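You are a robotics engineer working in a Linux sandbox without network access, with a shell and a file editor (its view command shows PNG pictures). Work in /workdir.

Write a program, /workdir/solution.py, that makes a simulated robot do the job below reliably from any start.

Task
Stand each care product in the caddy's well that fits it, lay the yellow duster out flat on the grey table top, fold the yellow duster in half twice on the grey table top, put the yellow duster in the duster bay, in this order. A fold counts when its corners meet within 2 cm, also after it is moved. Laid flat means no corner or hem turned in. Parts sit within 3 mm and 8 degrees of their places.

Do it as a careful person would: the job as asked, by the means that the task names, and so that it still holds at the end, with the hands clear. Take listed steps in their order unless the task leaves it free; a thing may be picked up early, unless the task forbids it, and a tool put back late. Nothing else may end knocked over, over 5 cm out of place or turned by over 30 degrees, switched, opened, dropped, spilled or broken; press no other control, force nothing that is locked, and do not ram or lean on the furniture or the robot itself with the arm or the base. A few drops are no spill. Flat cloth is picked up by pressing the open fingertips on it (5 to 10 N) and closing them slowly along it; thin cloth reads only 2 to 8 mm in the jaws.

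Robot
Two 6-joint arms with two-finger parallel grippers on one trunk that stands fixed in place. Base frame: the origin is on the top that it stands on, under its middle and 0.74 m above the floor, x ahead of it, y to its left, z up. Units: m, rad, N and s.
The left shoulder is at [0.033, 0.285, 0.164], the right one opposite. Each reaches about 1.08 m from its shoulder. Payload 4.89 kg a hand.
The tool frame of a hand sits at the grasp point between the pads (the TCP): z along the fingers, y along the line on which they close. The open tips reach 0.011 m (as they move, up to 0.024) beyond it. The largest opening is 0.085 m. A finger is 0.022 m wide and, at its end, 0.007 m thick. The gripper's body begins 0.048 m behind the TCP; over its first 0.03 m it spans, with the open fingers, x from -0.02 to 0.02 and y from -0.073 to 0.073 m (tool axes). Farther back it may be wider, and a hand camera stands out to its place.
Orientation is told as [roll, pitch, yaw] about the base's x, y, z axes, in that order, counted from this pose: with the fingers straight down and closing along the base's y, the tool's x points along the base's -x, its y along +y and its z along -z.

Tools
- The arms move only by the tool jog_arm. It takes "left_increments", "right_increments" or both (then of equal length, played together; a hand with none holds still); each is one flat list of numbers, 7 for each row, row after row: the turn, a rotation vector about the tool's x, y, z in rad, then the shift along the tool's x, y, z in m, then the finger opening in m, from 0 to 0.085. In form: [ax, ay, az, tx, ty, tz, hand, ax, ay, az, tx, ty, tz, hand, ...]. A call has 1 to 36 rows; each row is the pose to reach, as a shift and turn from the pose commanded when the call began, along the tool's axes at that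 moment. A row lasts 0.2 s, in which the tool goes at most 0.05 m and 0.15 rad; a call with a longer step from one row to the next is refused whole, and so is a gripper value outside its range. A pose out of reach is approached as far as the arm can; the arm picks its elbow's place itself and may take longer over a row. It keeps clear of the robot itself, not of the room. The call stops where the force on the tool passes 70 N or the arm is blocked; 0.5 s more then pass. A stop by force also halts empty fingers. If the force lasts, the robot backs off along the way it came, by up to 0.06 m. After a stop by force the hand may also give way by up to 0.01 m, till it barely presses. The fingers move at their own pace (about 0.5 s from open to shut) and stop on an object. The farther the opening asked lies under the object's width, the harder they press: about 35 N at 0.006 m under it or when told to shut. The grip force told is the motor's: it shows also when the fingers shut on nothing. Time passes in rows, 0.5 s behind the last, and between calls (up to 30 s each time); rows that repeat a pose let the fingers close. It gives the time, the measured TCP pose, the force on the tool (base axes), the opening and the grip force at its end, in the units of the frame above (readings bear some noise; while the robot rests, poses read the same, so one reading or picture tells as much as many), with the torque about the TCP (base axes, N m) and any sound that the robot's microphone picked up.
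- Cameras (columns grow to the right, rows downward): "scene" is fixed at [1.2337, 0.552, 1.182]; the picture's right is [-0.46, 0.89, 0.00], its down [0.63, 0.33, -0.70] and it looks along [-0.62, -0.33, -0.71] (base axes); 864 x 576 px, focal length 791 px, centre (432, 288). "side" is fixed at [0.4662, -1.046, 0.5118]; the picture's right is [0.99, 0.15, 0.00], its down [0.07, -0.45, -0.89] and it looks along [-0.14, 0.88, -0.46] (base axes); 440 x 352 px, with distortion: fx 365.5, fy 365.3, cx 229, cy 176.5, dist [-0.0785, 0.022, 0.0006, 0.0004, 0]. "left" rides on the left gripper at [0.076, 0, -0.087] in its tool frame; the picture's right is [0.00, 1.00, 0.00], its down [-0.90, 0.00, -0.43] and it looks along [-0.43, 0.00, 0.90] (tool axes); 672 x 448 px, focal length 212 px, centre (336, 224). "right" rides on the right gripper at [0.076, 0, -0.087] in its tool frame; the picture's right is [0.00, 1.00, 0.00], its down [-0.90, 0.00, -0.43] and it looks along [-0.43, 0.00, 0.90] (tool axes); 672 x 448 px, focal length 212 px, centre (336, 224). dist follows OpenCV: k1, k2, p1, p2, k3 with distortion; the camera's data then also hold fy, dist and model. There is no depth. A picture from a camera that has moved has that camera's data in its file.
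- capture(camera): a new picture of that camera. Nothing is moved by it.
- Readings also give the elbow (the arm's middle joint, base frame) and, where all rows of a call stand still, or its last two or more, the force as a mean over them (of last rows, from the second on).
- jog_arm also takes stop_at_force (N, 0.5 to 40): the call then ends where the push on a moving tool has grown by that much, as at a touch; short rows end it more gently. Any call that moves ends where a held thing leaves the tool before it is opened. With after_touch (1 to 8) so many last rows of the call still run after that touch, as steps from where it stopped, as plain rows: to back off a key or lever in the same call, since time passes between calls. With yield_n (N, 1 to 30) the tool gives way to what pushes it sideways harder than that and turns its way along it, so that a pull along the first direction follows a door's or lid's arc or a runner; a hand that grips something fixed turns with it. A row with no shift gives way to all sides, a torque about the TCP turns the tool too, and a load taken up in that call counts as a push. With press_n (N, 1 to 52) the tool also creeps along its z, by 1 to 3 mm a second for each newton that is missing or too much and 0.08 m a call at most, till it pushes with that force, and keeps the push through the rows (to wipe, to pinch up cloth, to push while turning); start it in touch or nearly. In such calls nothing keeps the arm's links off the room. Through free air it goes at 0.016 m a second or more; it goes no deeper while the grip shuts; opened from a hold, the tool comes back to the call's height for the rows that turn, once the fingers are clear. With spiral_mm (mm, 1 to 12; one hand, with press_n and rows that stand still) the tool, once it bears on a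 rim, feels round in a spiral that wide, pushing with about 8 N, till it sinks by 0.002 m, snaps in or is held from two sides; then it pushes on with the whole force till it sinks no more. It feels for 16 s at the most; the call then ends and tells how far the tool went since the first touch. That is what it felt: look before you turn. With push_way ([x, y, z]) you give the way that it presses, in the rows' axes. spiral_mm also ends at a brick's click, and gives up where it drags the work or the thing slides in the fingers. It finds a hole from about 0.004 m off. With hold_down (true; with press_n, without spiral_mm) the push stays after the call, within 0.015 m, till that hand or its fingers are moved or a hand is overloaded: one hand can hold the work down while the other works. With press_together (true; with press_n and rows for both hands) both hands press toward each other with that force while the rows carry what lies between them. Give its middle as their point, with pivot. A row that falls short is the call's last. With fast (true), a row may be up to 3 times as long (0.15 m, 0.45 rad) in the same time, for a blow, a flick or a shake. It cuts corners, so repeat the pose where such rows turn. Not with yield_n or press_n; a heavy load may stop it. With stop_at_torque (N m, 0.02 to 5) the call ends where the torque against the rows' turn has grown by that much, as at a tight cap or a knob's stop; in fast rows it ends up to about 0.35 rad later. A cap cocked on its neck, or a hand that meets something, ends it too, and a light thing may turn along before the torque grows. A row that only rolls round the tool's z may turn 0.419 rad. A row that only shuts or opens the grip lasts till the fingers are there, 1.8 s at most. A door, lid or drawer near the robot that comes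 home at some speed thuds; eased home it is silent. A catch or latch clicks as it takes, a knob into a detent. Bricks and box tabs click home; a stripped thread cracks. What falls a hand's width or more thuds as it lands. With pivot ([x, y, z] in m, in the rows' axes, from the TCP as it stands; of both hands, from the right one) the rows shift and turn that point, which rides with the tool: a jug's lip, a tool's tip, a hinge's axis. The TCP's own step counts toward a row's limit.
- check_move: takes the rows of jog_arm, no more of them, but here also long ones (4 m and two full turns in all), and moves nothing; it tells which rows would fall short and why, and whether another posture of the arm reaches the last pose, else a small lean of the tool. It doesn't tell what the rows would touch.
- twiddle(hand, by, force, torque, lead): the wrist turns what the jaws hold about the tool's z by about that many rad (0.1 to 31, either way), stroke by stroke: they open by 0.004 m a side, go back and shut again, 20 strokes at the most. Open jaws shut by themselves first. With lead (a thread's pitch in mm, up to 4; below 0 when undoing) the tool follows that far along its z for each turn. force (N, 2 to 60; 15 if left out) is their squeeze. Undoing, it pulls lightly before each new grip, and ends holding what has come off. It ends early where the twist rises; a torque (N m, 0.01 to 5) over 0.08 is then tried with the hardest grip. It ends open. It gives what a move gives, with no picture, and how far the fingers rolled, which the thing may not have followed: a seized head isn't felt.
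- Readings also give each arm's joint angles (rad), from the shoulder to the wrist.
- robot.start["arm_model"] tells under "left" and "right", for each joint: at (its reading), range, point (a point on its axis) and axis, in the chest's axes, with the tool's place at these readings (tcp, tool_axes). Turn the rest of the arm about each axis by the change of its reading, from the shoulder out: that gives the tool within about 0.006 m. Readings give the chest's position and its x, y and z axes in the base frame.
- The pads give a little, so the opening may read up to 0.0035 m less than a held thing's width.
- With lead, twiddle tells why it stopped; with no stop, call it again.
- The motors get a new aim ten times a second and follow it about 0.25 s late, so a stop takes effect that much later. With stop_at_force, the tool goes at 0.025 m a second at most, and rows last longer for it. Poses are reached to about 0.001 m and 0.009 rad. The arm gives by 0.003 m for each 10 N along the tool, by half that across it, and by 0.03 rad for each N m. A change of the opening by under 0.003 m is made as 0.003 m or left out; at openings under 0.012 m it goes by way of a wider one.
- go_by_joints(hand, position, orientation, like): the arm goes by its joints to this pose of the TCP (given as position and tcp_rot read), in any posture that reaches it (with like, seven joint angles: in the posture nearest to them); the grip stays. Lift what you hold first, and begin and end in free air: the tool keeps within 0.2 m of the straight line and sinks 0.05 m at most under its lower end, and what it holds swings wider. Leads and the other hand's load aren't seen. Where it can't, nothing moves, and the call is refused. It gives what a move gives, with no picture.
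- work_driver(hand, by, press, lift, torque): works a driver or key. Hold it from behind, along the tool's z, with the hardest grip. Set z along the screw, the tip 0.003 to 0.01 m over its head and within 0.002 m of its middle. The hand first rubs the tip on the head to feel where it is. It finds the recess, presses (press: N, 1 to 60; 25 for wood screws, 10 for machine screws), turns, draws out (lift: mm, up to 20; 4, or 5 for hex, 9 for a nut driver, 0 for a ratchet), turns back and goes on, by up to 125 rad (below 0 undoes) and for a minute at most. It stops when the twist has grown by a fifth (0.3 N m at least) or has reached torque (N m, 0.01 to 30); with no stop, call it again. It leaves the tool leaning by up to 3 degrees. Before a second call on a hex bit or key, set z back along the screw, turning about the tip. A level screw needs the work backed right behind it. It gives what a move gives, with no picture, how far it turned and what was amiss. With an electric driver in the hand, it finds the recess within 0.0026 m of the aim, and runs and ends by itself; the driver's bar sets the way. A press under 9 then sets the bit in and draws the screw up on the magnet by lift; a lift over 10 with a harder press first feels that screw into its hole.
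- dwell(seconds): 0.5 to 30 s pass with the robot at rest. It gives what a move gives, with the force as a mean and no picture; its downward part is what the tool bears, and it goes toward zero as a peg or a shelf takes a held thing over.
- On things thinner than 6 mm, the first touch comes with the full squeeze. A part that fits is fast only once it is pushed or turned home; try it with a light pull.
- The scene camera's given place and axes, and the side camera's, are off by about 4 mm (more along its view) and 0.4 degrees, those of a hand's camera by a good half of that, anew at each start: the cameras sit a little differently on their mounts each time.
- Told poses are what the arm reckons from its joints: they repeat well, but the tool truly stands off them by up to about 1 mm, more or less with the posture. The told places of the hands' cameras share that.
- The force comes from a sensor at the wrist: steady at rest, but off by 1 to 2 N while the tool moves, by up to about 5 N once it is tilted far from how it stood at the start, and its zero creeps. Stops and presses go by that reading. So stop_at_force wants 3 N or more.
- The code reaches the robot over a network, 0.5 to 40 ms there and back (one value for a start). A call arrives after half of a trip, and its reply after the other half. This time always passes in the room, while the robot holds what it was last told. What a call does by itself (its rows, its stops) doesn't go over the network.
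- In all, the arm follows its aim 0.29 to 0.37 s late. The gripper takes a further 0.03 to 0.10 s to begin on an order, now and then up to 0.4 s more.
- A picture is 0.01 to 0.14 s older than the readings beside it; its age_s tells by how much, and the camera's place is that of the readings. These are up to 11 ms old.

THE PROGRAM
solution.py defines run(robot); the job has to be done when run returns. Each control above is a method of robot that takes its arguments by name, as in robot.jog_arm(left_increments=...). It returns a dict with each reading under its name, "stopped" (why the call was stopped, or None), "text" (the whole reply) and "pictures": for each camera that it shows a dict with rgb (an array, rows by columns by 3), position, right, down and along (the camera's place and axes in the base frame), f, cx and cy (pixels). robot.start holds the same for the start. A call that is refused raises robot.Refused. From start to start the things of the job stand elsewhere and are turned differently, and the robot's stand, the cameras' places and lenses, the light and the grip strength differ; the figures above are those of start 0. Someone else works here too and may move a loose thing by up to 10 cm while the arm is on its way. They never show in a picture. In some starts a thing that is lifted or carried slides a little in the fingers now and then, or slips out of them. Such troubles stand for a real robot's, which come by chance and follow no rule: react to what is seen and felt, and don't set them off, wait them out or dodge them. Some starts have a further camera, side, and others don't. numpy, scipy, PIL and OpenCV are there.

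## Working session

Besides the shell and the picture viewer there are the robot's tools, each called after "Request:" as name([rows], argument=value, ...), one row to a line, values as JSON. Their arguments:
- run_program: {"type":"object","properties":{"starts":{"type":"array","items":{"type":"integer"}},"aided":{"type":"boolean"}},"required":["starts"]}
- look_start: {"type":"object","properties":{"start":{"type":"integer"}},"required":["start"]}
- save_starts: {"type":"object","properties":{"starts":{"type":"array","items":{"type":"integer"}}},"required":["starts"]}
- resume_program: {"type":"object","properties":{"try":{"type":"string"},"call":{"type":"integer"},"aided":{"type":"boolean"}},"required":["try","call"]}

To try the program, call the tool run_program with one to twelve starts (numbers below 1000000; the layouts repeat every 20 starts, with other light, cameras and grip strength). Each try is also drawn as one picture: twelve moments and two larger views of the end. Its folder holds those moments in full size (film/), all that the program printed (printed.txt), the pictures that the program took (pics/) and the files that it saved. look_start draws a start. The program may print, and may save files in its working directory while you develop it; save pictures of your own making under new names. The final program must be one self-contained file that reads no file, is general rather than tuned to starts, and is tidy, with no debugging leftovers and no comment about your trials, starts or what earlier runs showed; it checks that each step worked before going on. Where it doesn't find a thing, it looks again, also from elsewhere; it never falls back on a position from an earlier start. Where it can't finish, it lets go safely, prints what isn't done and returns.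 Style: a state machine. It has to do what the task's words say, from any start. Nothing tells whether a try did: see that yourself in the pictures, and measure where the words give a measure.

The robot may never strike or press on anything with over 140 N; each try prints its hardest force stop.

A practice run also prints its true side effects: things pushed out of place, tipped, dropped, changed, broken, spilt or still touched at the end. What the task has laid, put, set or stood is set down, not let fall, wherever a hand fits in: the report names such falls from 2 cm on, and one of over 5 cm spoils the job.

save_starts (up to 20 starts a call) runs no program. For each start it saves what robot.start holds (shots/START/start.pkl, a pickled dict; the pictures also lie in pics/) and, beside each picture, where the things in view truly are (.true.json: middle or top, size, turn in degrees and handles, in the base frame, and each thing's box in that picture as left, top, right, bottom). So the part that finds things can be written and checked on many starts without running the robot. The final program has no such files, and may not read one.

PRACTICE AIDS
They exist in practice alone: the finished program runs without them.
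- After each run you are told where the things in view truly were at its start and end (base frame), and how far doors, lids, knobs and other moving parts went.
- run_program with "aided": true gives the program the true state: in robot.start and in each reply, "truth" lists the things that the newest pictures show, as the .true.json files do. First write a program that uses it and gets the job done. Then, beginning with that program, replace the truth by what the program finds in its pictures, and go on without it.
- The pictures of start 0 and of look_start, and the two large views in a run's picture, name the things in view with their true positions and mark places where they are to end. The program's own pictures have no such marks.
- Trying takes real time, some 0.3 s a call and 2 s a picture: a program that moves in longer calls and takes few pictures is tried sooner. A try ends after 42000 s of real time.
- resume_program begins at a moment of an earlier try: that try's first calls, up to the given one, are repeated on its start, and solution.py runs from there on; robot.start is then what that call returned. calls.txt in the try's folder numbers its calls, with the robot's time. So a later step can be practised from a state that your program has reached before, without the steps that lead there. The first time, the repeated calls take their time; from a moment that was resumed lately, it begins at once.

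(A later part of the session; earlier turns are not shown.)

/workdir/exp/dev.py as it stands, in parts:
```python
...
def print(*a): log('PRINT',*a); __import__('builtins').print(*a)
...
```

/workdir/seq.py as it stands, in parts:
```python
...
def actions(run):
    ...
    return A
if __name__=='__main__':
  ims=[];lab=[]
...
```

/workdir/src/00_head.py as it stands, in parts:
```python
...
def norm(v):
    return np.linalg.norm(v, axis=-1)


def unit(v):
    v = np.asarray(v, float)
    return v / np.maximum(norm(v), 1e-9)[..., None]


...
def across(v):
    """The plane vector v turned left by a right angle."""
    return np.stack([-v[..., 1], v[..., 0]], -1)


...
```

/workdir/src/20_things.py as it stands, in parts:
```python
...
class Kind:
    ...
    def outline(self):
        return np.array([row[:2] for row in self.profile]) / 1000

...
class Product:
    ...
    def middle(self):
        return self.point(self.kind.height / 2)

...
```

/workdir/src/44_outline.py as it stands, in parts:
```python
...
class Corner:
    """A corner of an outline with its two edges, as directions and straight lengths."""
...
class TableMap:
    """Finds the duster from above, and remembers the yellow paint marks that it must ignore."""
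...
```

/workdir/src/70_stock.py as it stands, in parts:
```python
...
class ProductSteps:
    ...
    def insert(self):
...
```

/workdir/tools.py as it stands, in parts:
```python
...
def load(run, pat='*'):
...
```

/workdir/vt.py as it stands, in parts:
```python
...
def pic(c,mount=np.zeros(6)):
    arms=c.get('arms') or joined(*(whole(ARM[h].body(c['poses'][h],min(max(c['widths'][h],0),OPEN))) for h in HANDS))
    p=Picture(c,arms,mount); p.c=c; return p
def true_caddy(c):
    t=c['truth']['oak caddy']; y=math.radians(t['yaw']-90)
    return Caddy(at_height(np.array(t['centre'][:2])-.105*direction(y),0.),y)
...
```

View /workdir/v/g.png

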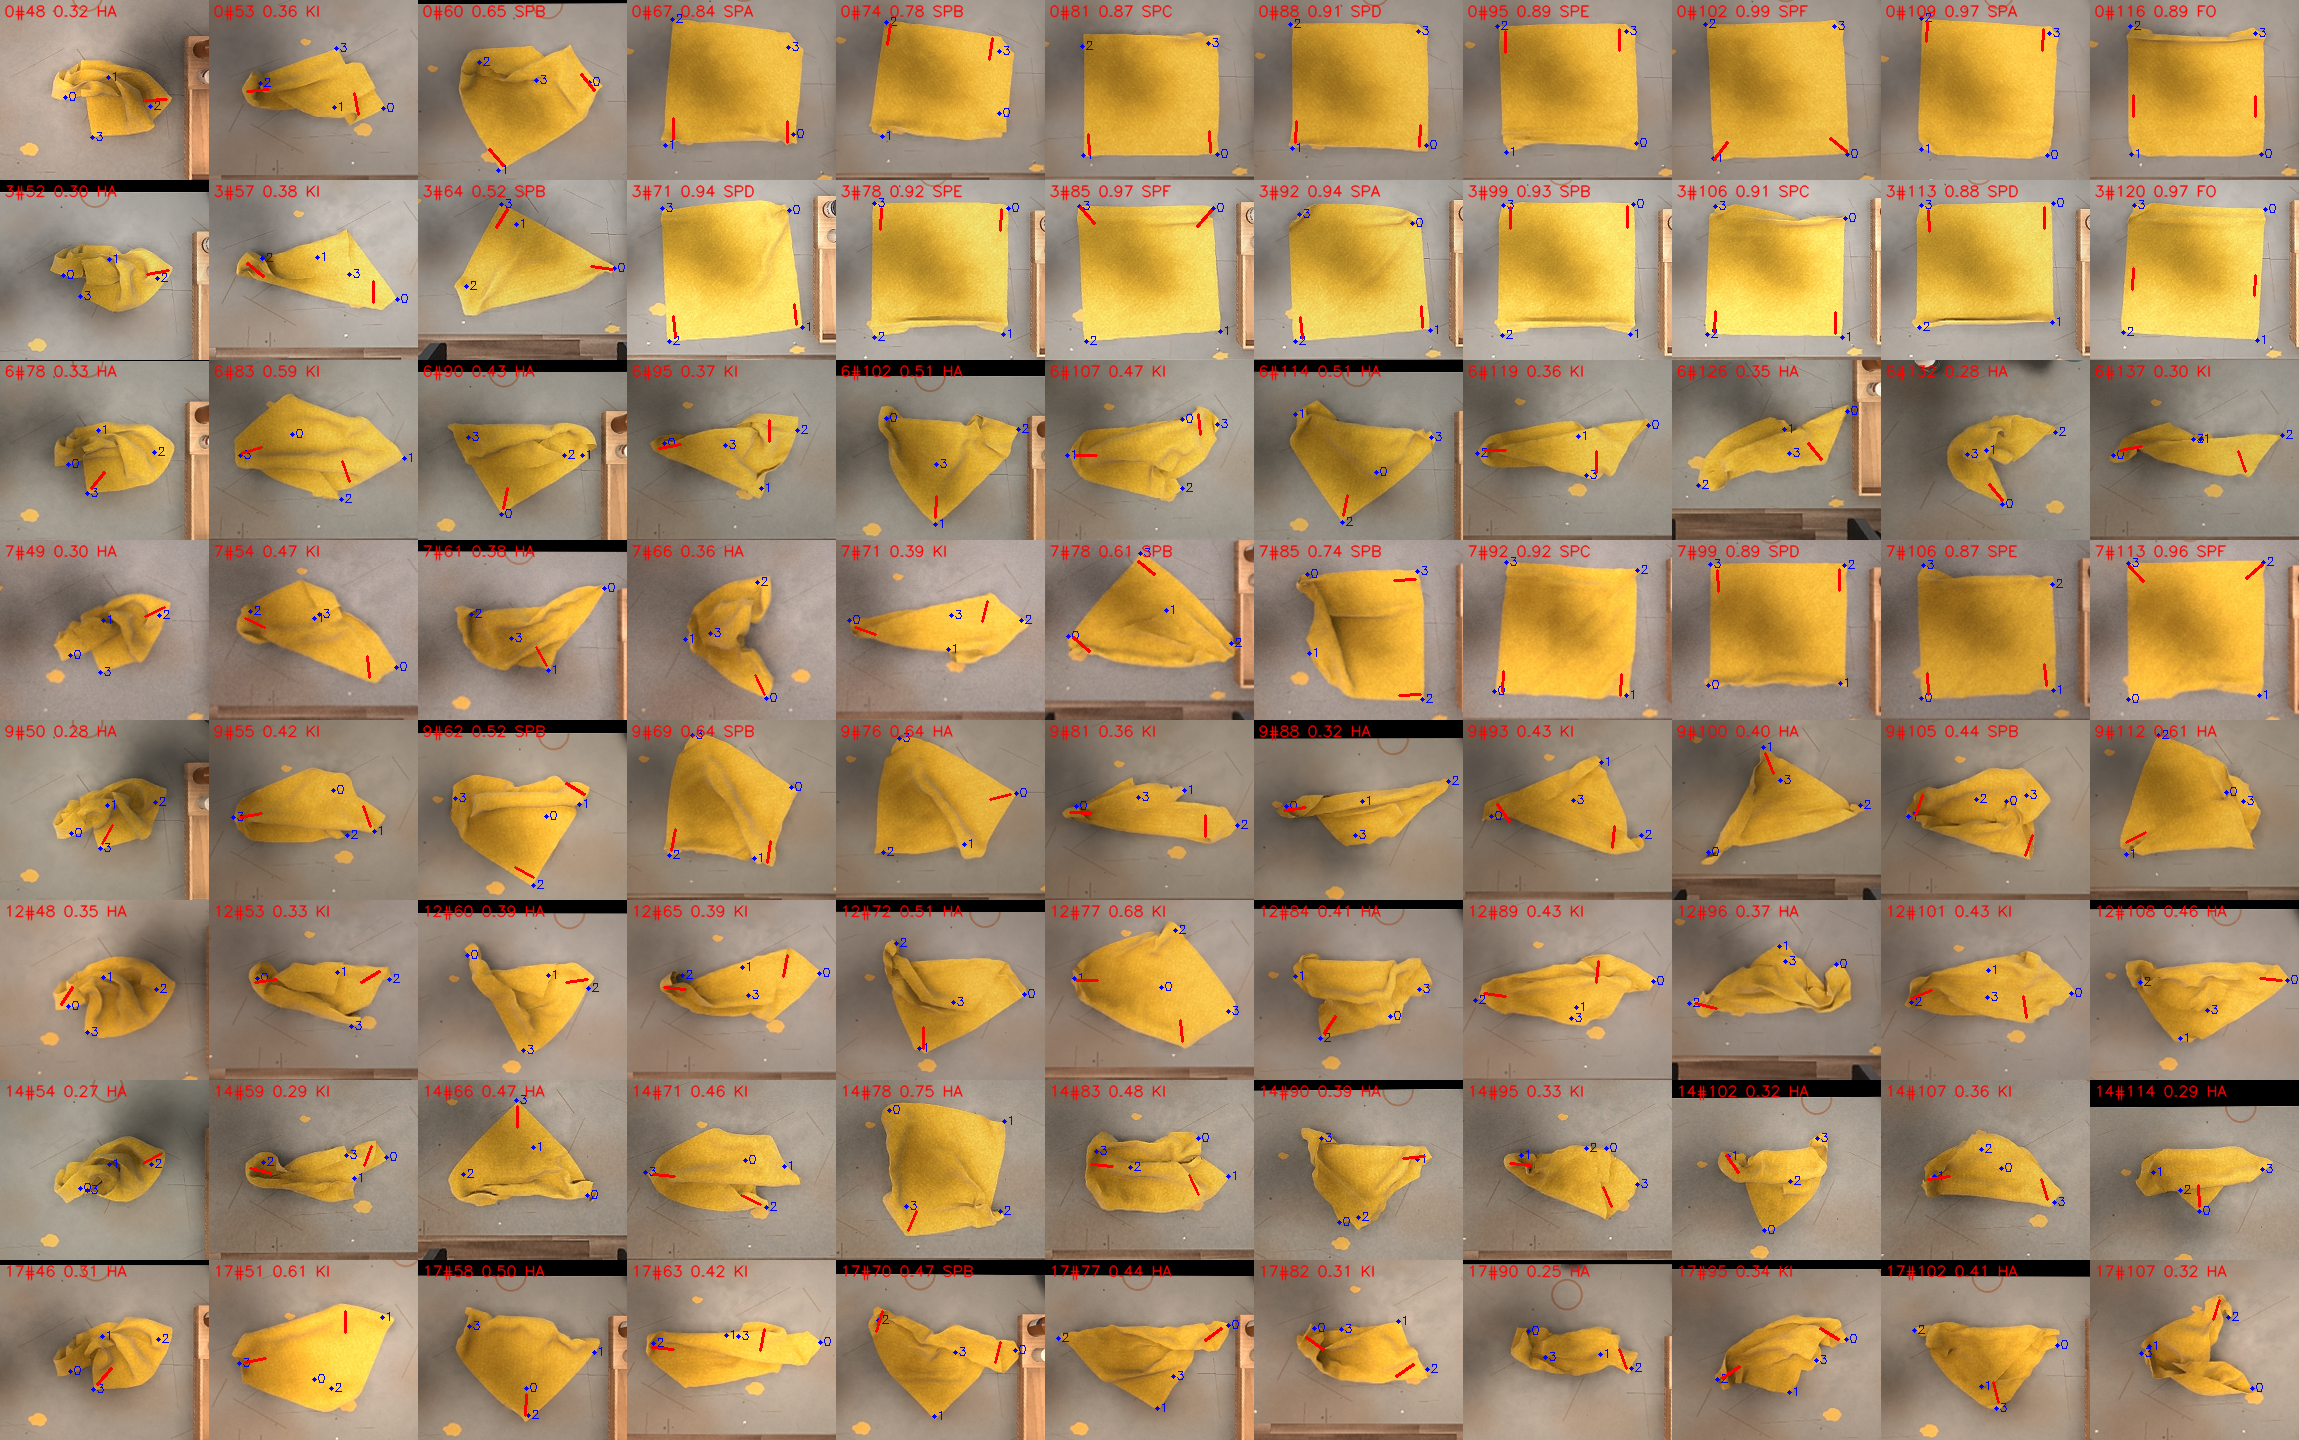

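```bash
cd /workdir && cat > exp/mk_states.py <<'E'
import sys; sys.path.insert(0,'/workdir')
from vt import *
import seq
S=[]
for run in sorted(r for p in sys.argv[1:] for r in glob.glob(f'runs/{p}_start*')):
    A=seq.actions(run); tm=TableMap(); head=None; last=None
    for a in A:
        c=pickle.load(open(glob.glob(f"{run}/cap_{a['cap']:03d}_*.pkl")[0],'rb')); c['rgb']=cv2.imdecode(c['png'],1)[:,:,::-1].copy()
        o=tm.outline(pic(c,c['mount']),true_caddy(c)); d=c['truth']['yellow duster']
        if o and last not in('FOLD','STOW'):
            S.append(dict(run=run,cap=a['cap'],points=o.points,area=o.area,middle=o.middle,cut=o.cut,corners=[(k.place,k.edges,k.lengths) for k in o.corners],true=np.array(d['own_corners']),open=d['lies_open'],head=head,last=last,sides=o.sides,dent=o.dent,frame=o.frame))
        if a['pinch'] and not a['note']:
            last=a['state']; head=np.array([0,-1.]) if last=='HANG' else np.array([np.sign(np.mean([p[5][0] for p in a['pinch']])-o.middle[0]*0-c['truth']['oak caddy']['centre'][0]+.01),0])
        else: head=last=None
pickle.dump(S,open('/workdir/exp/states_%s.pkl'%sys.argv[1],'wb')); print(len(S))
E
python3 exp/mk_states.py 008
cat > exp/t_pairs.py <<'E'
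import sys; sys.path.insert(0,'/workdir')
from vt import *
S=[s for p in sys.argv[1:] for s in pickle.load(open('exp/states_%s.pkl'%p,'rb'))]
for s in S:
    if s['last'] not in('KITE','SPREAD') or s['open']>.88: continue
    K=[Corner(*k) for k in s['corners']]; P=s['points']; h=s['head']; T=s['true'][:,:2]; dep=(P@h).max()-(P@h).min()
    print(s['run'][9:],s['cap'],s['last'],s['open'],'depth %.2f'%dep,' | '.join('%d:%3.0f a%3.0f L%2.0f,%2.0f t%.2f'%(norm(T-k.place).argmin(),1000*norm(T-k.place).min(),math.degrees(k.angle),*100*k.lengths,((P@h).max()-k.place@h)/dep) for k in K))
E
python3 exp/t_pairs.py 008
```

```text
Traceback (most recent call last):
  File "/workdir/exp/mk_states.py", line 3, in <module>
    import seq
  File "/workdir/seq.py", line 3, in <module>
    pre=sys.argv[1]; starts=sys.argv[2].split(','); first=int(sys.argv[3]); n=int(sys.argv[4]); res=float(sys.argv[5]); cols=int(sys.argv[6]) if len(sys.argv)>6 else n
                            ~~~~~~~~^^^
IndexError: list index out of range
Traceback (most recent call last):
  File "/workdir/exp/t_pairs.py", line 3, in <module>
    S=[s for p in sys.argv[1:] for s in pickle.load(open('exp/states_%s.pkl'%p,'rb'))]
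                                                    ~~~~^^^^^^^^^^^^^^^^^^^^^^^^^^^^
FileNotFoundError: [Errno 2] No such file or directory: 'exp/states_008.pkl'
```

```bash
cd /workdir && python3 - <<'E'
s=open('seq.py').read().split('\n')
l=s.pop(2); i=s.index("if __name__=='__main__':"); s.insert(i+1,'  '+l); open('seq.py','w').write('\n'.join(s))
E
python3 exp/mk_states.py 008; python3 exp/t_pairs.py 008
```

```text
165
start0 60 KITE 0.65 depth 0.30 0:101 a 96 L 7,13 t0.00 | 3: 82 a138 L15, 4 t0.00 | 2: 38 a125 L 6,15 t0.03 | 1:  2 a 89 L25,21 t1.01 | 0: 25 a102 L13,11 t0.32
start0 67 SPREAD 0.84 depth 0.30 2:  3 a 93 L30,29 t1.00 | 1: 21 a 82 L 2,29 t0.05 | 1:  3 a 95 L 4, 2 t0.00 | 0: 20 a 78 L23, 3 t0.02 | 3: 32 a136 L 6,22 t0.76 | 3: 33 a139 L28, 6 t0.89
start0 74 SPREAD 0.78 depth 0.28 2:  6 a 99 L27,29 t1.00 | 1: 43 a113 L 3,25 t0.12 | 1:  3 a139 L 2, 3 t0.04 | 0: 57 a119 L 3,21 t0.03 | 0: 42 a123 L19, 3 t0.09 | 3: 32 a136 L 6,20 t0.73 | 3: 32 a139 L28, 6 t0.86
start0 81 SPREAD 0.87 depth 0.30 3: 55 a172 L 1, 4 t0.01 | 2: 29 a 85 L29,32 t0.01 | 1:  4 a 86 L32,29 t1.00 | 0:  0 a 86 L28,32 t0.98 | 3: 28 a 85 L 8,28 t0.02 | 3: 37 a156 L 3, 3 t0.00
start1 61 KITE 0.69 depth 0.28 3: 46 a 72 L 4, 3 t0.02 | 0: 44 a147 L 5,14 t0.65 | 0:  8 a 81 L 5, 6 t0.82 | 1:  3 a 90 L27,21 t1.00 | 2: 24 a 72 L28,27 t0.04 | 3: 45 a122 L 3, 3 t0.00
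start1 110 SPREAD 0.86 depth 0.30 3: 16 a 97 L29,13 t0.03 | 0:  3 a101 L 7,28 t0.99 | 1: 23 a127 L24, 6 t0.82 | 2: 35 a 85 L33,24 t0.04
start1 117 SPREAD 0.76 depth 0.27 3: 26 a 93 L25,27 t0.08 | 0:  3 a101 L29,25 t1.00 | 1: 43 a138 L 7,28 t0.91 | 1: 37 a127 L16, 8 t0.73 | 2: 37 a 77 L33,20 t0.03
start1 124 SPREAD 0.67 depth 0.24 3: 26 a 95 L22,15 t0.02 | 0: 12 a119 L 4,22 t0.94 | 0: 22 a134 L28, 4 t1.00 | 1: 28 a142 L 6,28 t0.90 | 1: 27 a129 L18, 6 t0.75 | 2:109 a 88 L18,18 t0.00
start1 136 KITE 0.36 depth 0.18 2: 54 a115 L11,22 t0.70 | 2:118 a 79 L25,11 t0.09 | 0: 83 a 71 L 4,27 t-0.02 | 0: 30 a145 L 3, 3 t0.26 | 0:  7 a104 L 8, 4 t0.39 | 0: 44 a163 L 3, 5 t0.55 | 3:  4 a102 L22, 8 t1.00
start11 106 KITE 0.53 depth 0.26 0:  1 a 85 L10, 8 t0.60 | 1:  7 a 79 L20,26 t1.00 | 2: 31 a 36 L 4, 3 t0.12 | 2: 39 a167 L 4, 4 t0.09 | 3: 48 a 39 L 3, 3 t0.00
start11 118 KITE 0.33 depth 0.19 2: 84 a117 L 3, 5 t0.00 | 0: 37 a 91 L 6, 3 t0.23 | 0: 42 a 93 L13, 6 t0.56 | 3: 51 a133 L 8, 6 t0.96 | 3: 51 a133 L 5, 8 t1.00 | 2:  8 a 61 L 5, 6 t0.33
start11 142 KITE 0.57 depth 0.26 1:  2 a 89 L 7, 7 t0.81 | 2: 17 a162 L 4, 4 t0.24 | 2: 22 a 92 L 5, 5 t0.12 | 2: 49 a104 L 4, 5 t0.00 | 3: 93 a129 L 5, 5 t0.07 | 3: 77 a166 L 2, 4 t0.16 | 3: 65 a180 L15, 2 t0.27 | 0:  3 a 85 L19,21 t0.82
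start12 60 KITE 0.39 depth 0.26 0: 15 a 67 L10, 2 t0.04 | 0: 64 a158 L13, 8 t0.33 | 3: 16 a121 L 4,16 t0.99 | 3: 17 a123 L14, 4 t1.01 | 2: 26 a 93 L 6,19 t0.31 | 2: 67 a140 L20, 6 t0.18 | 0: 26 a 32 L 2, 3 t0.00
start12 72 KITE 0.51 depth 0.27 1: 15 a122 L 4,24 t0.98 | 1: 17 a121 L28, 4 t1.01 | 0:  6 a 92 L 9,28 t0.45 | 0: 91 a136 L15, 8 t0.19 | 2:  1 a 60 L 3, 4 t0.01
start12 84 KITE 0.41 depth 0.20 1: 53 a122 L 4, 4 t0.01 | 1: 27 a133 L 4, 4 t0.14 | 1: 14 a135 L 7, 4 t0.32 | 2: 73 a150 L 7, 2 t0.64 | 2:  0 a 94 L19, 7 t1.01 | 0: 24 a110 L 7,19 t0.82 | 3: 17 a147 L 4, 3 t0.50 | 3: 31 a111 L 7, 4 t0.36 | 3: 75 a107 L 6, 7 t0.05 | 3: 97 a167 L18, 2 t0.08 | 1: 68 a143 L 4, 3 t0.01
start12 96 KITE 0.37 depth 0.17 1: 10 a123 L10, 3 t0.99 | 2: 34 a154 L 3, 3 t0.32 | 2:  2 a 90 L 4, 4 t0.21 | 2: 46 a 91 L 5, 4 t0.00 | 0:125 a150 L 6, 4 t0.07 | 0: 92 a123 L 6, 7 t0.24 | 0:  3 a 84 L 4, 5 t0.73 | 0: 40 a179 L 2, 4 t0.59 | 1: 15 a116 L 3,13 t0.98
start12 108 KITE 0.46 depth 0.20 2: 56 a 87 L 4, 5 t0.04 | 1: 19 a135 L 5,21 t0.99 | 1: 21 a168 L 2, 4 t1.00 | 1: 49 a174 L25, 2 t0.96 | 0:  1 a 94 L 4,26 t0.24 | 0: 43 a128 L31, 4 t0.07
start12 120 KITE 0.48 depth 0.24 3: 59 a164 L 8, 3 t0.03 | 0: 66 a144 L 4, 5 t0.14 | 0: 44 a120 L 3, 4 t0.16 | 0: 52 a 67 L22, 3 t0.22 | 1: 16 a123 L 3,22 t0.99 | 1: 12 a126 L29, 3 t1.01 | 2: 40 a176 L 4, 3 t0.38 | 2:  4 a100 L 7, 5 t0.24 | 2: 93 a124 L 4, 8 t-0.01
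start14 66 KITE 0.47 depth 0.25 3:  2 a 91 L25,29 t1.01 | 2: 39 a129 L 5,25 t0.28 | 2: 61 a122 L 8, 6 t0.07 | 0: 14 a 70 L 3, 4 t0.06 | 0: 35 a157 L 3, 4 t0.23
start14 78 KITE 0.75 depth 0.32 0: 22 a110 L 5, 5 t0.96 | 3: 57 a121 L11, 3 t0.26 | 3: 70 a120 L23,11 t-0.00 | 2: 33 a139 L 3,22 t0.08 | 2:  8 a 52 L 2, 5 t0.16 | 1:  4 a107 L26,21 t0.84
start14 90 KITE 0.39 depth 0.24 3: 52 a 40 L 3, 7 t0.01 | 3: 89 a169 L 7, 3 t0.46 | 0:  2 a140 L 3,14 t0.94 | 2: 27 a125 L 6, 3 t1.00 | 2: 43 a158 L 9, 6 t0.90 | 2: 65 a177 L 4, 5 t0.80 | 1: 40 a152 L 3,10 t0.48 | 1: 31 a 84 L 3, 5 t0.29 | 1: 33 a108 L22, 3 t0.19
start14 102 KITE 0.32 depth 0.24 3: 17 a178 L 2, 4 t0.07 | 1: 34 a156 L 5, 2 t0.21 | 1: 21 a 85 L 4, 6 t0.18 | 1: 30 a 96 L 5, 3 t0.30 | 0:  5 a 91 L13,13 t1.01 | 3: 18 a 56 L 4, 2 t0.00
start14 114 KITE 0.29 depth 0.16 1: 44 a125 L 7, 7 t0.18 | 1: 45 a128 L 5, 3 t0.50 | 1: 59 a112 L 8, 5 t0.77 | 0:  2 a 94 L 9, 9 t1.02 | 3: 38 a147 L 7, 7 t0.53 | 3: 28 a 57 L11, 8 t0.24
start14 131 KITE 0.35 depth 0.18 3: 40 a158 L 2,12 t0.11 | 3:  6 a 69 L 2, 2 t0.29 | 3: 24 a140 L 2, 2 t0.39 | 2:  2 a120 L14,20 t0.99 | 1:  4 a 99 L 8,10 t0.47 | 1: 65 a142 L 4, 4 t0.16 | 0: 37 a167 L 3,20 t0.00
start17 58 KITE 0.5 depth 0.27 3: 49 a 66 L 5, 8 t-0.01 | 3: 65 a121 L19, 9 t0.36 | 2: 16 a 93 L26,23 t1.01 | 1: 27 a 54 L 8, 4 t0.30 | 1:123 a151 L17, 5 t0.14
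start17 70 KITE 0.47 depth 0.27 2: 34 a 86 L 5,16 t-0.01 | 2: 29 a138 L14, 5 t0.18 | 1:  8 a 90 L18,21 t1.02 | 0: 53 a119 L 5, 3 t0.57 | 0: 20 a124 L 3, 5 t0.47 | 0:  6 a 87 L 4, 3 t0.39 | 0: 30 a137 L15, 4 t0.30 | 3: 66 a131 L 5,16 t0.16
start17 77 SPREAD 0.44 depth 0.21 2:130 a166 L13,24 t0.04 | 2:  4 a 47 L16, 3 t0.18 | 1:144 a159 L15,15 t0.68 | 1:  7 a 91 L17,20 t1.02 | 0: 68 a115 L 6, 6 t0.34 | 0:  5 a 76 L 4, 4 t0.03 | 0: 34 a143 L 3, 3 t0.00
start17 90 KITE 0.25 depth 0.12 0: 37 a125 L 4, 5 t0.01 | 0: 27 a 78 L 6, 3 t0.02 | 0: 68 a111 L 8, 6 t0.53 | 2: 15 a 79 L 5, 6 t0.98 | 2: 39 a 80 L 5, 5 t0.54 | 1: 60 a153 L 4, 3 t0.20 | 1: 63 a145 L11, 2 t0.04
start17 102 KITE 0.41 depth 0.21 2:  5 a 41 L 3,10 t0.07 | 2: 45 a150 L14, 2 t0.26 | 3:  8 a124 L20, 5 t0.99 | 0:  0 a129 L 3, 4 t0.27 | 0: 33 a101 L11, 3 t0.11
start17 119 KITE 0.29 depth 0.15 2: 39 a163 L 4, 8 t0.92 | 2:  8 a 71 L 2, 3 t0.86 | 2: 79 a124 L 3, 3 t0.38 | 2:101 a 70 L 4, 3 t0.23 | 0: 71 a175 L 3, 4 t0.04 | 0: 31 a 71 L 3, 5 t0.14 | 0:  3 a 70 L 9, 3 t0.33 | 3: 11 a119 L 6, 5 t0.70 | 3: 31 a159 L14, 4 t0.86
start19 58 SPREAD 0.7 depth 0.28 3: 29 a158 L 5,32 t0.03 | 3: 19 a 82 L29, 7 t0.12 | 2:  1 a 87 L29,28 t1.01 | 1: 53 a140 L 8,27 t0.56 | 1: 44 a140 L10, 8 t0.29 | 1:105 a124 L32,10 t0.01
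start19 107 SPREAD 0.86 depth 0.29 0: 36 a 88 L26,33 t0.05 | 3:  1 a111 L31, 8 t0.92 | 2:  1 a 97 L28,32 t1.00 | 1: 31 a 85 L33,29 t0.02
start19 114 SPREAD 0.76 depth 0.26 0: 77 a 99 L22,33 t0.04 | 3:  3 a104 L32,22 t0.88 | 2:  1 a 96 L26,32 t1.00 | 1:  7 a164 L 4, 4 t0.16 | 1: 46 a 92 L33, 4 t0.01
start19 126 KITE 0.4 depth 0.22 2: 66 a101 L 7,31 t-0.01 | 2: 26 a103 L19, 7 t0.29 | 1: 33 a121 L 7,26 t0.91 | 0:  5 a 44 L 4,12 t1.00 | 3:104 a109 L 4,14 t0.36 | 3: 84 a167 L 3, 2 t0.29 | 3: 82 a172 L15, 3 t0.25
start19 133 SPREAD 0.37 depth 0.16 2: 44 a 93 L 5,12 t-0.01 | 2: 34 a 96 L26, 5 t0.27 | 3:  4 a 94 L 4,26 t1.02 | 1:  4 a137 L 4, 3 t0.82 | 0:  4 a 56 L 3,11 t0.70 | 0:133 a132 L28, 8 t-0.00
start3 64 KITE 0.52 depth 0.27 2: 26 a117 L 8,22 t0.28 | 2: 72 a 97 L 3, 8 t-0.00 | 0:  3 a 37 L 2, 2 t0.42 | 3:  1 a 95 L23,31 t1.01
start3 113 SPREAD 0.88 depth 0.30 3:  1 a102 L28,31 t0.98 | 2: 21 a124 L 5,27 t0.07 | 2: 31 a132 L30, 4 t-0.00 | 1:  8 a 82 L29,32 t0.04 | 0:  4 a 97 L32,28 t1.00
start5 62 KITE 0.35 depth 0.16 2: 83 a113 L 9,17 t1.01 | 3: 58 a133 L 6, 6 t0.75 | 3:  6 a122 L 6, 7 t0.49 | 3: 43 a141 L 6, 4 t0.23 | 0: 60 a132 L 4,13 t0.00 | 1: 28 a106 L 3, 8 t0.24 | 1:  4 a 88 L17, 4 t0.39
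start5 75 KITE 0.51 depth 0.24 2:106 a114 L 8,13 t-0.00 | 1: 35 a155 L 3, 8 t0.23 | 1:  7 a171 L 2, 3 t0.35 | 1: 35 a126 L 5, 3 t0.49 | 0:  5 a 88 L28,12 t1.01 | 3: 31 a149 L 5,26 t0.72 | 3: 20 a137 L 6, 5 t0.56 | 3: 51 a149 L11, 5 t0.40 | 2:121 a137 L13, 8 t0.03
start5 87 KITE 0.32 depth 0.19 1:  5 a170 L10, 5 t0.93 | 1: 39 a178 L 7, 4 t0.79 | 2: 60 a125 L 4,10 t0.53 | 2: 60 a171 L 2, 4 t0.35 | 2: 71 a104 L 3, 2 t0.22 | 3: 16 a126 L 6,19 t-0.00 | 0:  4 a 70 L 4, 3 t0.14 | 1: 43 a146 L 4, 7 t1.00
start5 105 KITE 0.3 depth 0.13 1: 45 a112 L 8,26 t0.01 | 2: 48 a105 L 3, 7 t0.46 | 2: 53 a108 L 5, 9 t1.00 | 0: 72 a111 L 5, 5 t0.81 | 0: 44 a124 L 3, 5 t0.48 | 0: 30 a141 L 2, 4 t0.29
start5 127 SPREAD 0.32 depth 0.11 1: 19 a115 L 9, 5 t0.92 | 2: 26 a 70 L32,10 t0.13 | 3: 86 a110 L 4,32 t0.04 | 0: 61 a 98 L 5, 4 t0.38 | 0:  6 a 98 L33, 5 t0.89
start6 90 KITE 0.43 depth 0.21 3: 56 a 62 L25,33 t-0.00 | 0:  1 a 88 L25,24 t1.01 | 1: 14 a174 L 2,24 t0.40 | 1: 36 a130 L 4, 3 t0.27
start6 102 KITE 0.51 depth 0.28 0: 28 a 73 L 6, 3 t0.01 | 1:  2 a103 L26,16 t1.01 | 2: 64 a152 L 7,25 t0.41 | 2:  2 a 82 L11, 8 t0.20 | 2:108 a120 L 4,11 t0.08
start6 114 KITE 0.51 depth 0.29 1:  7 a130 L 5, 6 t0.09 | 1: 70 a119 L23, 6 t0.34 | 2:  2 a 93 L28,23 t1.01 | 3: 35 a138 L 3,27 t0.42 | 3: 12 a 89 L 3, 5 t0.33 | 3:  9 a 95 L24, 3 t0.27 | 3: 29 a161 L21, 3 t0.24 | 1: 63 a110 L 6, 9 t-0.01
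start6 126 KITE 0.35 depth 0.20 1: 21 a165 L 5, 3 t0.83 | 1: 46 a147 L15, 5 t0.87 | 2: 65 a155 L 6,10 t0.38 | 2:  3 a101 L 4, 8 t0.08 | 2: 39 a115 L13, 4 t-0.02 | 3: 91 a117 L14,23 t0.31 | 0: 11 a 51 L14,15 t0.99
start6 144 KITE 0.3 depth 0.15 0:  8 a 44 L 5, 9 t0.61 | 3: 28 a149 L 6,13 t0.98 | 1: 26 a147 L 6, 7 t1.00 | 1: 47 a153 L10, 4 t0.89 | 2:  7 a 46 L 6, 8 t0.43 | 2: 69 a106 L 7, 6 t0.04 | 0:105 a120 L 6, 8 t-0.02
start7 61 KITE 0.38 depth 0.20 2: 40 a 72 L 9,11 t0.23 | 2: 75 a166 L 7, 9 t0.68 | 3: 81 a152 L 3, 8 t1.00 | 1:  4 a100 L 8, 9 t0.99 | 0:  3 a 56 L 8,24 t0.00
start7 78 KITE 0.61 depth 0.27 0: 12 a106 L 3,27 t0.24 | 0: 36 a 96 L30, 3 t0.15 | 2: 50 a143 L 2,26 t0.05 | 2: 31 a145 L 2, 2 t0.11 | 2: 12 a114 L 2, 3 t0.20 | 3:  3 a 94 L28,29 t1.01
start7 85 SPREAD 0.74 depth 0.31 0:  6 a116 L 3, 2 t0.03 | 0: 42 a 92 L 6, 3 t0.13 | 1: 35 a148 L 9, 9 t0.52 | 2:  6 a 91 L31,19 t1.00 | 3:  4 a103 L28,31 t0.01
start7 106 SPREAD 0.87 depth 0.32 3:  2 a 89 L 4, 9 t-0.01 | 3: 36 a139 L29, 3 t0.09 | 0:  2 a 94 L32,32 t1.00 | 1:  2 a 93 L27, 6 t0.93 | 2: 16 a 79 L27,27 t0.08
start9 62 KITE 0.52 depth 0.26 3: 32 a121 L 9, 7 t0.09 | 3: 46 a138 L 8, 8 t0.39 | 2:  2 a 89 L27,21 t1.01 | 1: 24 a168 L 2,20 t0.35 | 1:  7 a168 L 4, 2 t0.25 | 1: 43 a 75 L 4, 5 t0.13 | 1: 91 a129 L10, 4 t0.01 | 0:120 a169 L10, 2 t0.06
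start9 69 SPREAD 0.64 depth 0.31 3:  4 a119 L10, 6 t0.99 | 3: 56 a168 L23, 6 t0.84 | 2: 23 a102 L 2,23 t0.14 | 2:  3 a 76 L 6, 3 t0.08 | 1: 22 a174 L 2,16 t0.04 | 1:  9 a159 L 4, 2 t0.03 | 1: 49 a 81 L19, 6 t-0.01 | 0: 15 a104 L26,16 t0.57
start9 76 SPREAD 0.64 depth 0.29 3:  3 a121 L10, 6 t0.99 | 3: 58 a167 L23, 6 t0.82 | 2: 19 a 84 L17,23 t0.04 | 1: 30 a128 L 5, 3 t0.01 | 1: 53 a114 L17, 5 t0.02 | 0:  0 a 89 L29,18 t0.53
start9 88 KITE 0.32 depth 0.16 0: 23 a 45 L 3, 9 t0.47 | 3: 34 a136 L 7,11 t1.00 | 3: 43 a165 L 4, 7 t0.97 | 3: 90 a145 L19, 4 t0.87 | 2:  3 a 41 L41, 3 t0.02
start9 100 KITE 0.4 depth 0.27 1:  1 a 73 L 4,28 t1.01 | 0: 26 a 20 L 3,31 t0.02 | 2: 11 a 43 L 5,19 t0.48
start9 112 SPREAD 0.61 depth 0.28 2:  2 a 98 L28,17 t1.01 | 1: 25 a101 L 3,28 t0.07 | 1:  4 a132 L 3, 3 t0.01 | 3:116 a 73 L 4,31 t0.04 | 3: 47 a131 L 8, 7 t0.36 | 3: 42 a152 L 6, 8 t0.59 | 0: 64 a173 L17, 3 t0.75
start9 124 KITE 0.47 depth 0.26 1: 83 a104 L 4, 9 t0.29 | 1: 70 a132 L17, 3 t0.38 | 2:  2 a 99 L26,18 t1.01 | 3: 24 a127 L 6, 7 t0.39 | 3: 65 a 96 L 5, 6 t0.20 | 0:  5 a104 L 3, 9 t0.00
```

```bash
cd /workdir && cat > exp/t_fitpairs.py <<'E'
import sys; sys.path.insert(0,'/workdir')
from vt import *
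from scipy.optimize import minimize
S=[s for p in sys.argv[1:] for s in pickle.load(open('exp/states_%s.pkl'%p,'rb'))]
names=['c','short','long','beyond','angsum','angmin','minlen','along','trailmax','trailmin','bends']
def feats(s,a,b):
    P=s['points']; d=norm(b.place-a.place); al=unit(b.place-a.place); beyond=-((P-a.place)@across(al)).min()
    h=s['head']; tr=[0,0] if h is None else [((P@h).max()-k.place@h)/np.ptp(P@h) for k in (a,b)]
    ang=[abs(k.angle-math.pi/2) for k in (a,b)]
    bends=np.arccos(np.clip([a.edges[0]@al,-b.edges[1]@al],-1,1))
    return [1,max(.32-d,0)*100,max(d-.33,0)*100,min(beyond,.06)*100,sum(ang),min(ang),sum(min(k.lengths.min(),.1) for k in (a,b))*10,(min(a.lengths[0],.3)+min(b.lengths[1],.3))*10,max(tr),min(tr),bends.sum()]
X=[];Y=[];G=[];E=[]
for g,s in enumerate(S):
    if s['open']>.88: continue
    K=[Corner(*k) for k in s['corners']]; T=s['true'][:,:2]
    for a,b in itertools.permutations(K,2):
        if not .2<norm(a.place-b.place)<.40: continue
        da,db=norm(T-a.place),norm(T-b.place); e=min(math.hypot(da[i],db[(i+w)%4]) for i in range(4) for w in (1,-1))
        X.append(feats(s,a,b)); Y.append(math.exp(-e**2/(2*.03**2))); G.append(g); E.append(e)
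X,Y,G,E=map(np.array,(X,Y,G,E))
def fitw(cols):
    Z=X[:,cols]; f=lambda w:(np.logaddexp(0,Z@w)-Y*(Z@w)).sum()+.05*w[1:]@w[1:]
    r=minimize(f,np.zeros(len(cols))); sc=Z@r.x
    best=[(S[g],sc[G==g].max(),E[G==g][sc[G==g].argmax()],E[G==g].min()) for g in np.unique(G)]
    print('loss %.1f'%r.fun,{names[c]:round(w,2) for c,w in zip(cols,r.x)},'meanq',np.mean([math.exp(-b[2]**2/.0018) for b in best if b[0]['last'] in('KITE','SPREAD')]).round(3)); return best
fitw(list(range(11))); best=fitw([0,1,2,3,4,6,8,9]); fitw([0,1,2,3,4,8,9]); fitw([0,1,2,3,4,6,7,8])
for last in (None,'HANG','KITE','SPREAD'):
    print(last,' '.join('%.1f:%d/%d'%(b[1],1000*b[2],1000*b[3]) for b in sorted(best,key=lambda b:-b[1]) if b[0]['last']==last))
E
python3 exp/t_fitpairs.py 008
```

```text
loss 886.1 {'c': np.float64(-1.29), 'short': np.float64(0.03), 'long': np.float64(-2.01), 'beyond': np.float64(-0.19), 'angsum': np.float64(-0.55), 'angmin': np.float64(-1.14), 'minlen': np.float64(-0.81), 'along': np.float64(0.25), 'trailmax': np.float64(1.9), 'trailmin': np.float64(0.62), 'bends': np.float64(0.23)} meanq 0.59
loss 905.6 {'c': np.float64(-1.19), 'short': np.float64(0.03), 'long': np.float64(-2.11), 'beyond': np.float64(-0.13), 'angsum': np.float64(-0.88), 'minlen': np.float64(-0.3), 'trailmax': np.float64(1.97), 'trailmin': np.float64(0.67)} meanq 0.631
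loss 907.0 {'c': np.float64(-1.57), 'short': np.float64(0.03), 'long': np.float64(-2.06), 'beyond': np.float64(-0.13), 'angsum': np.float64(-0.8), 'trailmax': np.float64(1.96), 'trailmin': np.float64(0.58)} meanq 0.616
loss 899.3 {'c': np.float64(-1.51), 'short': np.float64(0.04), 'long': np.float64(-2.07), 'beyond': np.float64(-0.08), 'angsum': np.float64(-0.88), 'minlen': np.float64(-0.69), 'along': np.float64(0.25), 'trailmax': np.float64(2.04)} meanq 0.522
None -1.9:46/46 -2.0:103/103 -2.1:56/56 -2.1:118/44 -2.2:60/24 -2.2:35/35 -2.2:47/47 -2.2:47/47 -2.3:214/110 -2.3:41/41 -2.3:47/47 -2.3:213/111 -2.4:47/47 -2.4:95/95 -2.4:52/52 -2.5:105/92 -2.5:100/47 -2.5:71/71 -2.8:123/82
HANG 1.0:98/98 0.9:1/1 0.7:187/5 0.5:38/37 0.5:213/18 0.4:10/10 0.4:47/47 0.4:56/56 0.2:34/28 0.2:100/95 0.1:55/55 0.1:129/34 0.0:57/57 0.0:126/73 -0.0:104/28 -0.0:56/56 -0.0:9/9 -0.1:158/45 -0.1:81/54 -0.2:34/27 -0.2:126/62 -0.2:48/34 -0.3:45/14 -0.3:100/80 -0.4:5/5 -0.4:107/57 -0.4:141/141 -0.4:122/83 -0.5:33/33 -0.5:151/85 -0.5:138/24 -0.5:71/40 -0.5:64/64 -0.6:116/21 -0.6:64/8 -0.6:40/26 -0.7:33/26 -0.8:40/40 -0.8:144/63 -0.9:74/26 -0.9:130/36 -0.9:112/6 -0.9:175/41 -0.9:116/55 -1.0:132/48 -1.0:41/18 -1.0:106/93 -1.0:107/66 -1.1:58/19 -1.1:45/44 -1.1:115/95 -1.2:121/6 -1.2:43/2 -1.2:81/81 -1.5:108/98 -1.5:57/10 -1.8:123/33 -8.8:204/173
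KITE 0.8:29/17 0.7:8/8 0.7:53/9 0.6:108/53 0.4:12/7 0.3:10/10 0.3:12/12 0.3:43/7 0.3:53/53 0.2:25/2 0.2:17/15 0.2:40/31 0.2:30/22 0.1:61/9 0.1:28/28 0.1:65/51 0.1:31/20 0.0:30/30 0.0:38/14 0.0:87/65 0.0:54/12 -0.1:6/6 -0.1:10/10 -0.1:34/8 -0.1:35/14 -0.1:59/18 -0.1:12/12 -0.2:4/4 -0.2:53/16 -0.2:3/3 -0.2:3/3 -0.2:41/41 -0.2:25/25 -0.2:6/6 -0.3:83/59 -0.4:24/24 -0.6:27/27 -0.8:42/6 -1.0:45/21 -1.1:48/34
SPREAD 0.8:34/34 0.7:3/2 0.7:4/4 0.6:4/4 0.4:3/3 0.4:1/1 0.4:21/3 0.3:18/18 0.2:25/4 0.2:26/26 0.1:43/7 0.1:9/8 0.1:16/16 -0.1:28/28 -0.1:23/4 -0.1:2/2 -0.1:7/6 -0.6:20/20
```

```bash
cd /workdir && awk -F'[][ ]' '$2>=108 && $2<=160' runs/008_start3/log.txt | grep -v " cap \|refit_caddy" | cut -c1-260 | head -70
```

```text
[109.7 c66]   jog 16   r [0.3127, 0.4046, 0.1861, -0.002, -0.002, 0.002] w 0.0179 F [0.4, -0.6, 0.1]
[109.7 c66] STATE INSERT
[109.7 c67]   fit_held 0.2s 0.8112 filler stick@[0.3134, 0.4053, 0.1256] y-0.00 t-0.00 true [[0.314, 0.405, 0.155], [0.125, 0.185], 0]
[111.3 c68]   jog 2   r [0.3117, 0.4036, 0.1151, -0.002, -0.002, 0.002] w 0.0179 F [0.4, -0.7, 0.8]
[111.3 c69]   fit_held 0.2s 0.8031 filler stick@[0.3122, 0.4045, 0.0547] y-0.00 t0.00 true [[0.312, 0.404, 0.085], [0.055, 0.115], 0]
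[112.8 c70]   jog 1   r [0.3124, 0.4046, 0.1026, 0.005, -0.002, 0.002] w 0.0179 F [0.5, -0.7, -0.3]
[115.3 c71]   jog 1 {'stop_at_force': 8} stopped in row 1 (right hand): the force on the tool changed by as much as was asked; the commanded pose now lies on the row's line, as far along as the tool got r [0.3122, 0.4041, 0.0666, 0.007, -0.002, 0.0] w 0.0179 F
[116.3 c72]   jog 1   r [0.3122, 0.4041, 0.0665, 0.007, -0.002, 0.0] w 0.028 F [0.3, 0.1, 0.6]
[116.3 c72]   note 0.0s filler stick@[0.3124, 0.4048, 0.006] y0.00 t0.00 true [[0.313, 0.404, 0.036], [0.006, 0.066], 0]
[117.6 c73]   jog 3   r [0.3125, 0.4036, 0.1765, 0.007, -0.002, 0.002] w 0.028 F [0.3, -0.9, -0.1]
[117.6 c74] STATE CHOOSE
[117.6 c74]   plan_transfer 0.6s scratch pen [2.0978, right, -0.35, [0.2688, -0.2691, 0.0737, -0.7854, -0.35, 0.0], [0.2463, 0.3493, 0.0796, 2.8793, -0.35, 0.0]]
[117.6 c74] STATE PICK
[123.4 c75]   jog 16   l [0.5, 0.4995, 0.3997, -0.0, 0.005, 0.0] w 0.0851 F [-0.4, -0.7, 0.5] r [0.2686, -0.2688, 0.1238, -0.787, -0.349, 0.002] w 0.0448 F [0.5, -2.5, -0.5]
[123.4 c76]   note 0.0s scratch pen@[0.2725, -0.2724, 0.0001] y0.00 t-0.00 true [[0.273, -0.273, 0.038], [0.0, 0.075], 0]
[123.4 c76]   locate 0.0s scratch pen@[0.2723, -0.2726, 0.0001] y0.00 t-0.00 -> scratch pen@[0.2725, -0.2724, 0.0001] y0.00 t-0.00
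[126.5 c77]   jog 2 {'stop_at_force': 6}  r [0.2679, -0.2688, 0.0737, -0.787, -0.349, 0.002] w 0.0448 F [1.1, -2.1, 0.1]
[126.5 c78]   note 0.0s scratch pen@[0.2726, -0.2726, 0.0005] y0.00 t-0.00 true [[0.273, -0.273, 0.038], [0.0, 0.075], 0]
[126.5 c78]   locate 0.1s scratch pen@[0.2725, -0.2724, 0.0001] y0.00 t-0.00 -> scratch pen@[0.2726, -0.2726, 0.0005] y0.00 t-0.00
[129.5 c79]   jog 1   r [0.2679, -0.2687, 0.0739, -0.787, -0.349, 0.002] w 0.0168 F [0.1, -2.2, 3.3]
[129.5 c79] STATE CARRY
[130.6 c80]   jog 2   r [0.2679, -0.2687, 0.1532, -0.787, -0.349, 0.002] w 0.0168 F [0.6, -1.6, -1.1]
[136.8 c81]   jog 28   r [0.2481, 0.3497, 0.1984, 2.878, -0.351, 0.003] w 0.0168 F [1.0, 0.5, -0.9]
[136.8 c81] STATE INSERT
[136.8 c82]   fit_held 0.2s 0.6185 scratch pen@[0.2319, 0.3546, 0.1139] y2.88 t-0.10 true [[0.242, 0.351, 0.162], [0.124, 0.199], 0]
[138.5 c83]   jog 2   r [0.2496, 0.3471, 0.1411, 2.882, -0.25, -0.003] w 0.0168 F [1.0, 0.1, 0.2]
[138.5 c84]   fit_held 0.2s 0.645 scratch pen@[0.2421, 0.3509, 0.0557] y2.88 t0.00 true [[0.247, 0.348, 0.104], [0.066, 0.143], 6]
[139.9 c85]   jog 1   r [0.2496, 0.3483, 0.1267, 2.882, -0.251, -0.003] w 0.0168 F [1.5, 0.5, 0.2]
[142.0 c86]   jog 1 {'stop_at_force': 8} stopped in row 1 (right hand): the force on the tool changed by as much as was asked; the commanded pose now lies on the row's line, as far along as the tool got r [0.2497, 0.3483, 0.1001, 2.882, -0.251, -0.003] w 0.016
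[143.7 c87]   jog 5 {'press_n': 14, 'push_way': [0.2474158380953473, 0.0, 0.9689093884670418]}  r [0.2498, 0.3484, 0.1001, 2.882, -0.253, -0.003] w 0.0168 F [-1.5, -2.4, 13.1]
[145.6 c88]   jog 1   r [0.2497, 0.3484, 0.1001, 2.882, -0.252, -0.003] w 0.0269 F [0.6, 0.4, 0.1]
[145.6 c88]   note 0.0s scratch pen@[0.242, 0.351, 0.006] y-0.00 t0.00 true [[0.194, 0.348, 0.024], [-0.002, 0.05], 114]
[146.9 c89]   jog 3   r [0.2497, 0.3477, 0.2037, 2.882, -0.252, -0.003] w 0.0269 F [0.3, 0.7, -0.7]
[146.9 c90]   review 0.1s missing [scratch pen]
[146.9 c90] STATE CHOOSE
[146.9 c90] STATE SEARCH
[152.4 c91]   jog 22   l [0.2684, 0.3504, 0.2401, -0.0, 0.005, 0.002] w 0.0851 F [-0.4, 0.0, 0.1] r [0.4986, -0.5014, 0.3972, 0.0, 0.002, 0.002] w 0.0851 F [0.4, 0.8, -0.3]
[152.4 c92]   review 0.1s missing [beeswax tin, scratch pen]
[152.4 c92]   note 0.0s scratch pen@[0.2177, 0.3463, -0.0] y0.00 t0.00 true [[0.194, 0.348, 0.023], [-0.004, 0.049], 115]
[152.4 c92]   find 0.5s [] missing [beeswax tin]
[152.4 c92]   find 1.4s [1.5708] missing [beeswax tin]
[157.3 c93]   jog 9   l [0.2186, 0.3118, 0.2377, 1.047, -0.3, 0.002] w 0.0851 F [-0.4, -0.7, 0.3] r [0.4988, -0.5012, 0.3971, -0.0, 0.0, -0.002] w 0.0851 F [0.9, 0.4, -0.2]
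[157.3 c94]   review 0.1s missing [beeswax tin, scratch pen]
[157.3 c94]   note 0.0s beeswax tin@[0.3023, 0.3318, 0.0057] y-0.00 t0.00 true [[0.302, 0.331, 0.028], [0.006, 0.049], 0]
[157.3 c94]   find 0.9s [] missing [scratch pen]
[157.3 c94]   note 0.0s scratch pen@[0.2324, 0.3571, 0.0085] y3.23 t1.57 true [[0.194, 0.348, 0.023], [-0.004, 0.049], 115]
[157.3 c94]   find 2.6s [1.5708] missing []
[157.3 c94] STATE CHOOSE
[157.3 c94]   plan_transfer 0.1s scratch pen None
[157.3 c94]   plan_transfer 0.1s glue bottle [0.0003, left, 0.0, [0.4854, -0.1564, 0.0599, -0.0, -0.0, 0.0], [0.3106, 0.2561, 0.0657, -0.002, 0.0, 0.0]]
[157.3 c94] STATE PICK
```

```bash
cd /workdir && grep -n "scratch pen\|PRINT" runs/008_start6/log.txt | grep -v "find \|review" | cut -c1-240 | head -30
```

```text
25:[34.7 c19]   note 0.0s scratch pen@[0.3191, -0.2546, 0.0005] y0.00 t0.00 true [[0.32, -0.254, 0.038], [0.0, 0.075], 0]
341:[375.3 c117]   plan_transfer 0.1s scratch pen [0.4789, left, 0.0, [0.3191, -0.2546, 0.075, -0.5236, 0.0, 0.0], [0.2413, 0.2502, 0.0805, -0.0026, 0.0, 0.0]]
345:[382.2 c119]   note 0.0s scratch pen@[0.3204, -0.2534, 0.0003] y-0.00 t-0.00 true [[0.32, -0.254, 0.038], [0.0, 0.075], 0]
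346:[382.2 c119]   locate 0.0s scratch pen@[0.3191, -0.2546, 0.0005] y0.00 t0.00 -> scratch pen@[0.3204, -0.2534, 0.0003] y-0.00 t-0.00
349:[385.2 c121]   note 0.0s scratch pen@[0.3209, -0.2532, 0.0001] y-0.00 t-0.00 true [[0.32, -0.254, 0.038], [0.0, 0.075], 0]
350:[385.2 c121]   locate 0.1s scratch pen@[0.3204, -0.2534, 0.0003] y-0.00 t-0.00 -> scratch pen@[0.3209, -0.2532, 0.0001] y-0.00 t-0.00
357:[392.4 c125]   fit_held 0.2s 0.5838 scratch pen@[0.2458, 0.2514, 0.12] y-0.01 t0.01 true [[0.242, 0.251, 0.163], [0.125, 0.2], 0]
361:[394.0 c127]   fit_held 0.2s 0.5847 scratch pen@[0.2416, 0.2506, 0.0553] y-0.00 t0.00 true [[0.237, 0.25, 0.097], [0.06, 0.135], 1]
369:[417.1 c133]   fit_held 0.2s 0.6331 scratch pen@[0.2338, 0.2508, 0.0467] y-0.00 t0.02 true [[0.233, 0.25, 0.094], [0.055, 0.133], 8]
375:[424.4 c137]   note 0.0s scratch pen@[0.2416, 0.2504, 0.006] y-0.00 t0.00 true [[0.267, 0.264, 0.034], [0.024, 0.045], 90]
387:[428.5 c141]   note 0.0s scratch pen@[0.2333, 0.2494, 0.0357] y0.42 t1.57 true [[0.267, 0.264, 0.034], [0.024, 0.045], 90]
390:[428.5 c141]   plan_transfer 0.1s scratch pen None
421:[451.8 c156]   plan_transfer 0.1s scratch pen None
452:[472.8 c171]   plan_transfer 0.1s scratch pen None
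483:[498.8 c186]   plan_transfer 0.1s scratch pen None
768:[845.3 c384] PRINT Not done: the paint pot is not in its well; the scratch pen is not in its well; the duster is not folded and in its bay
```

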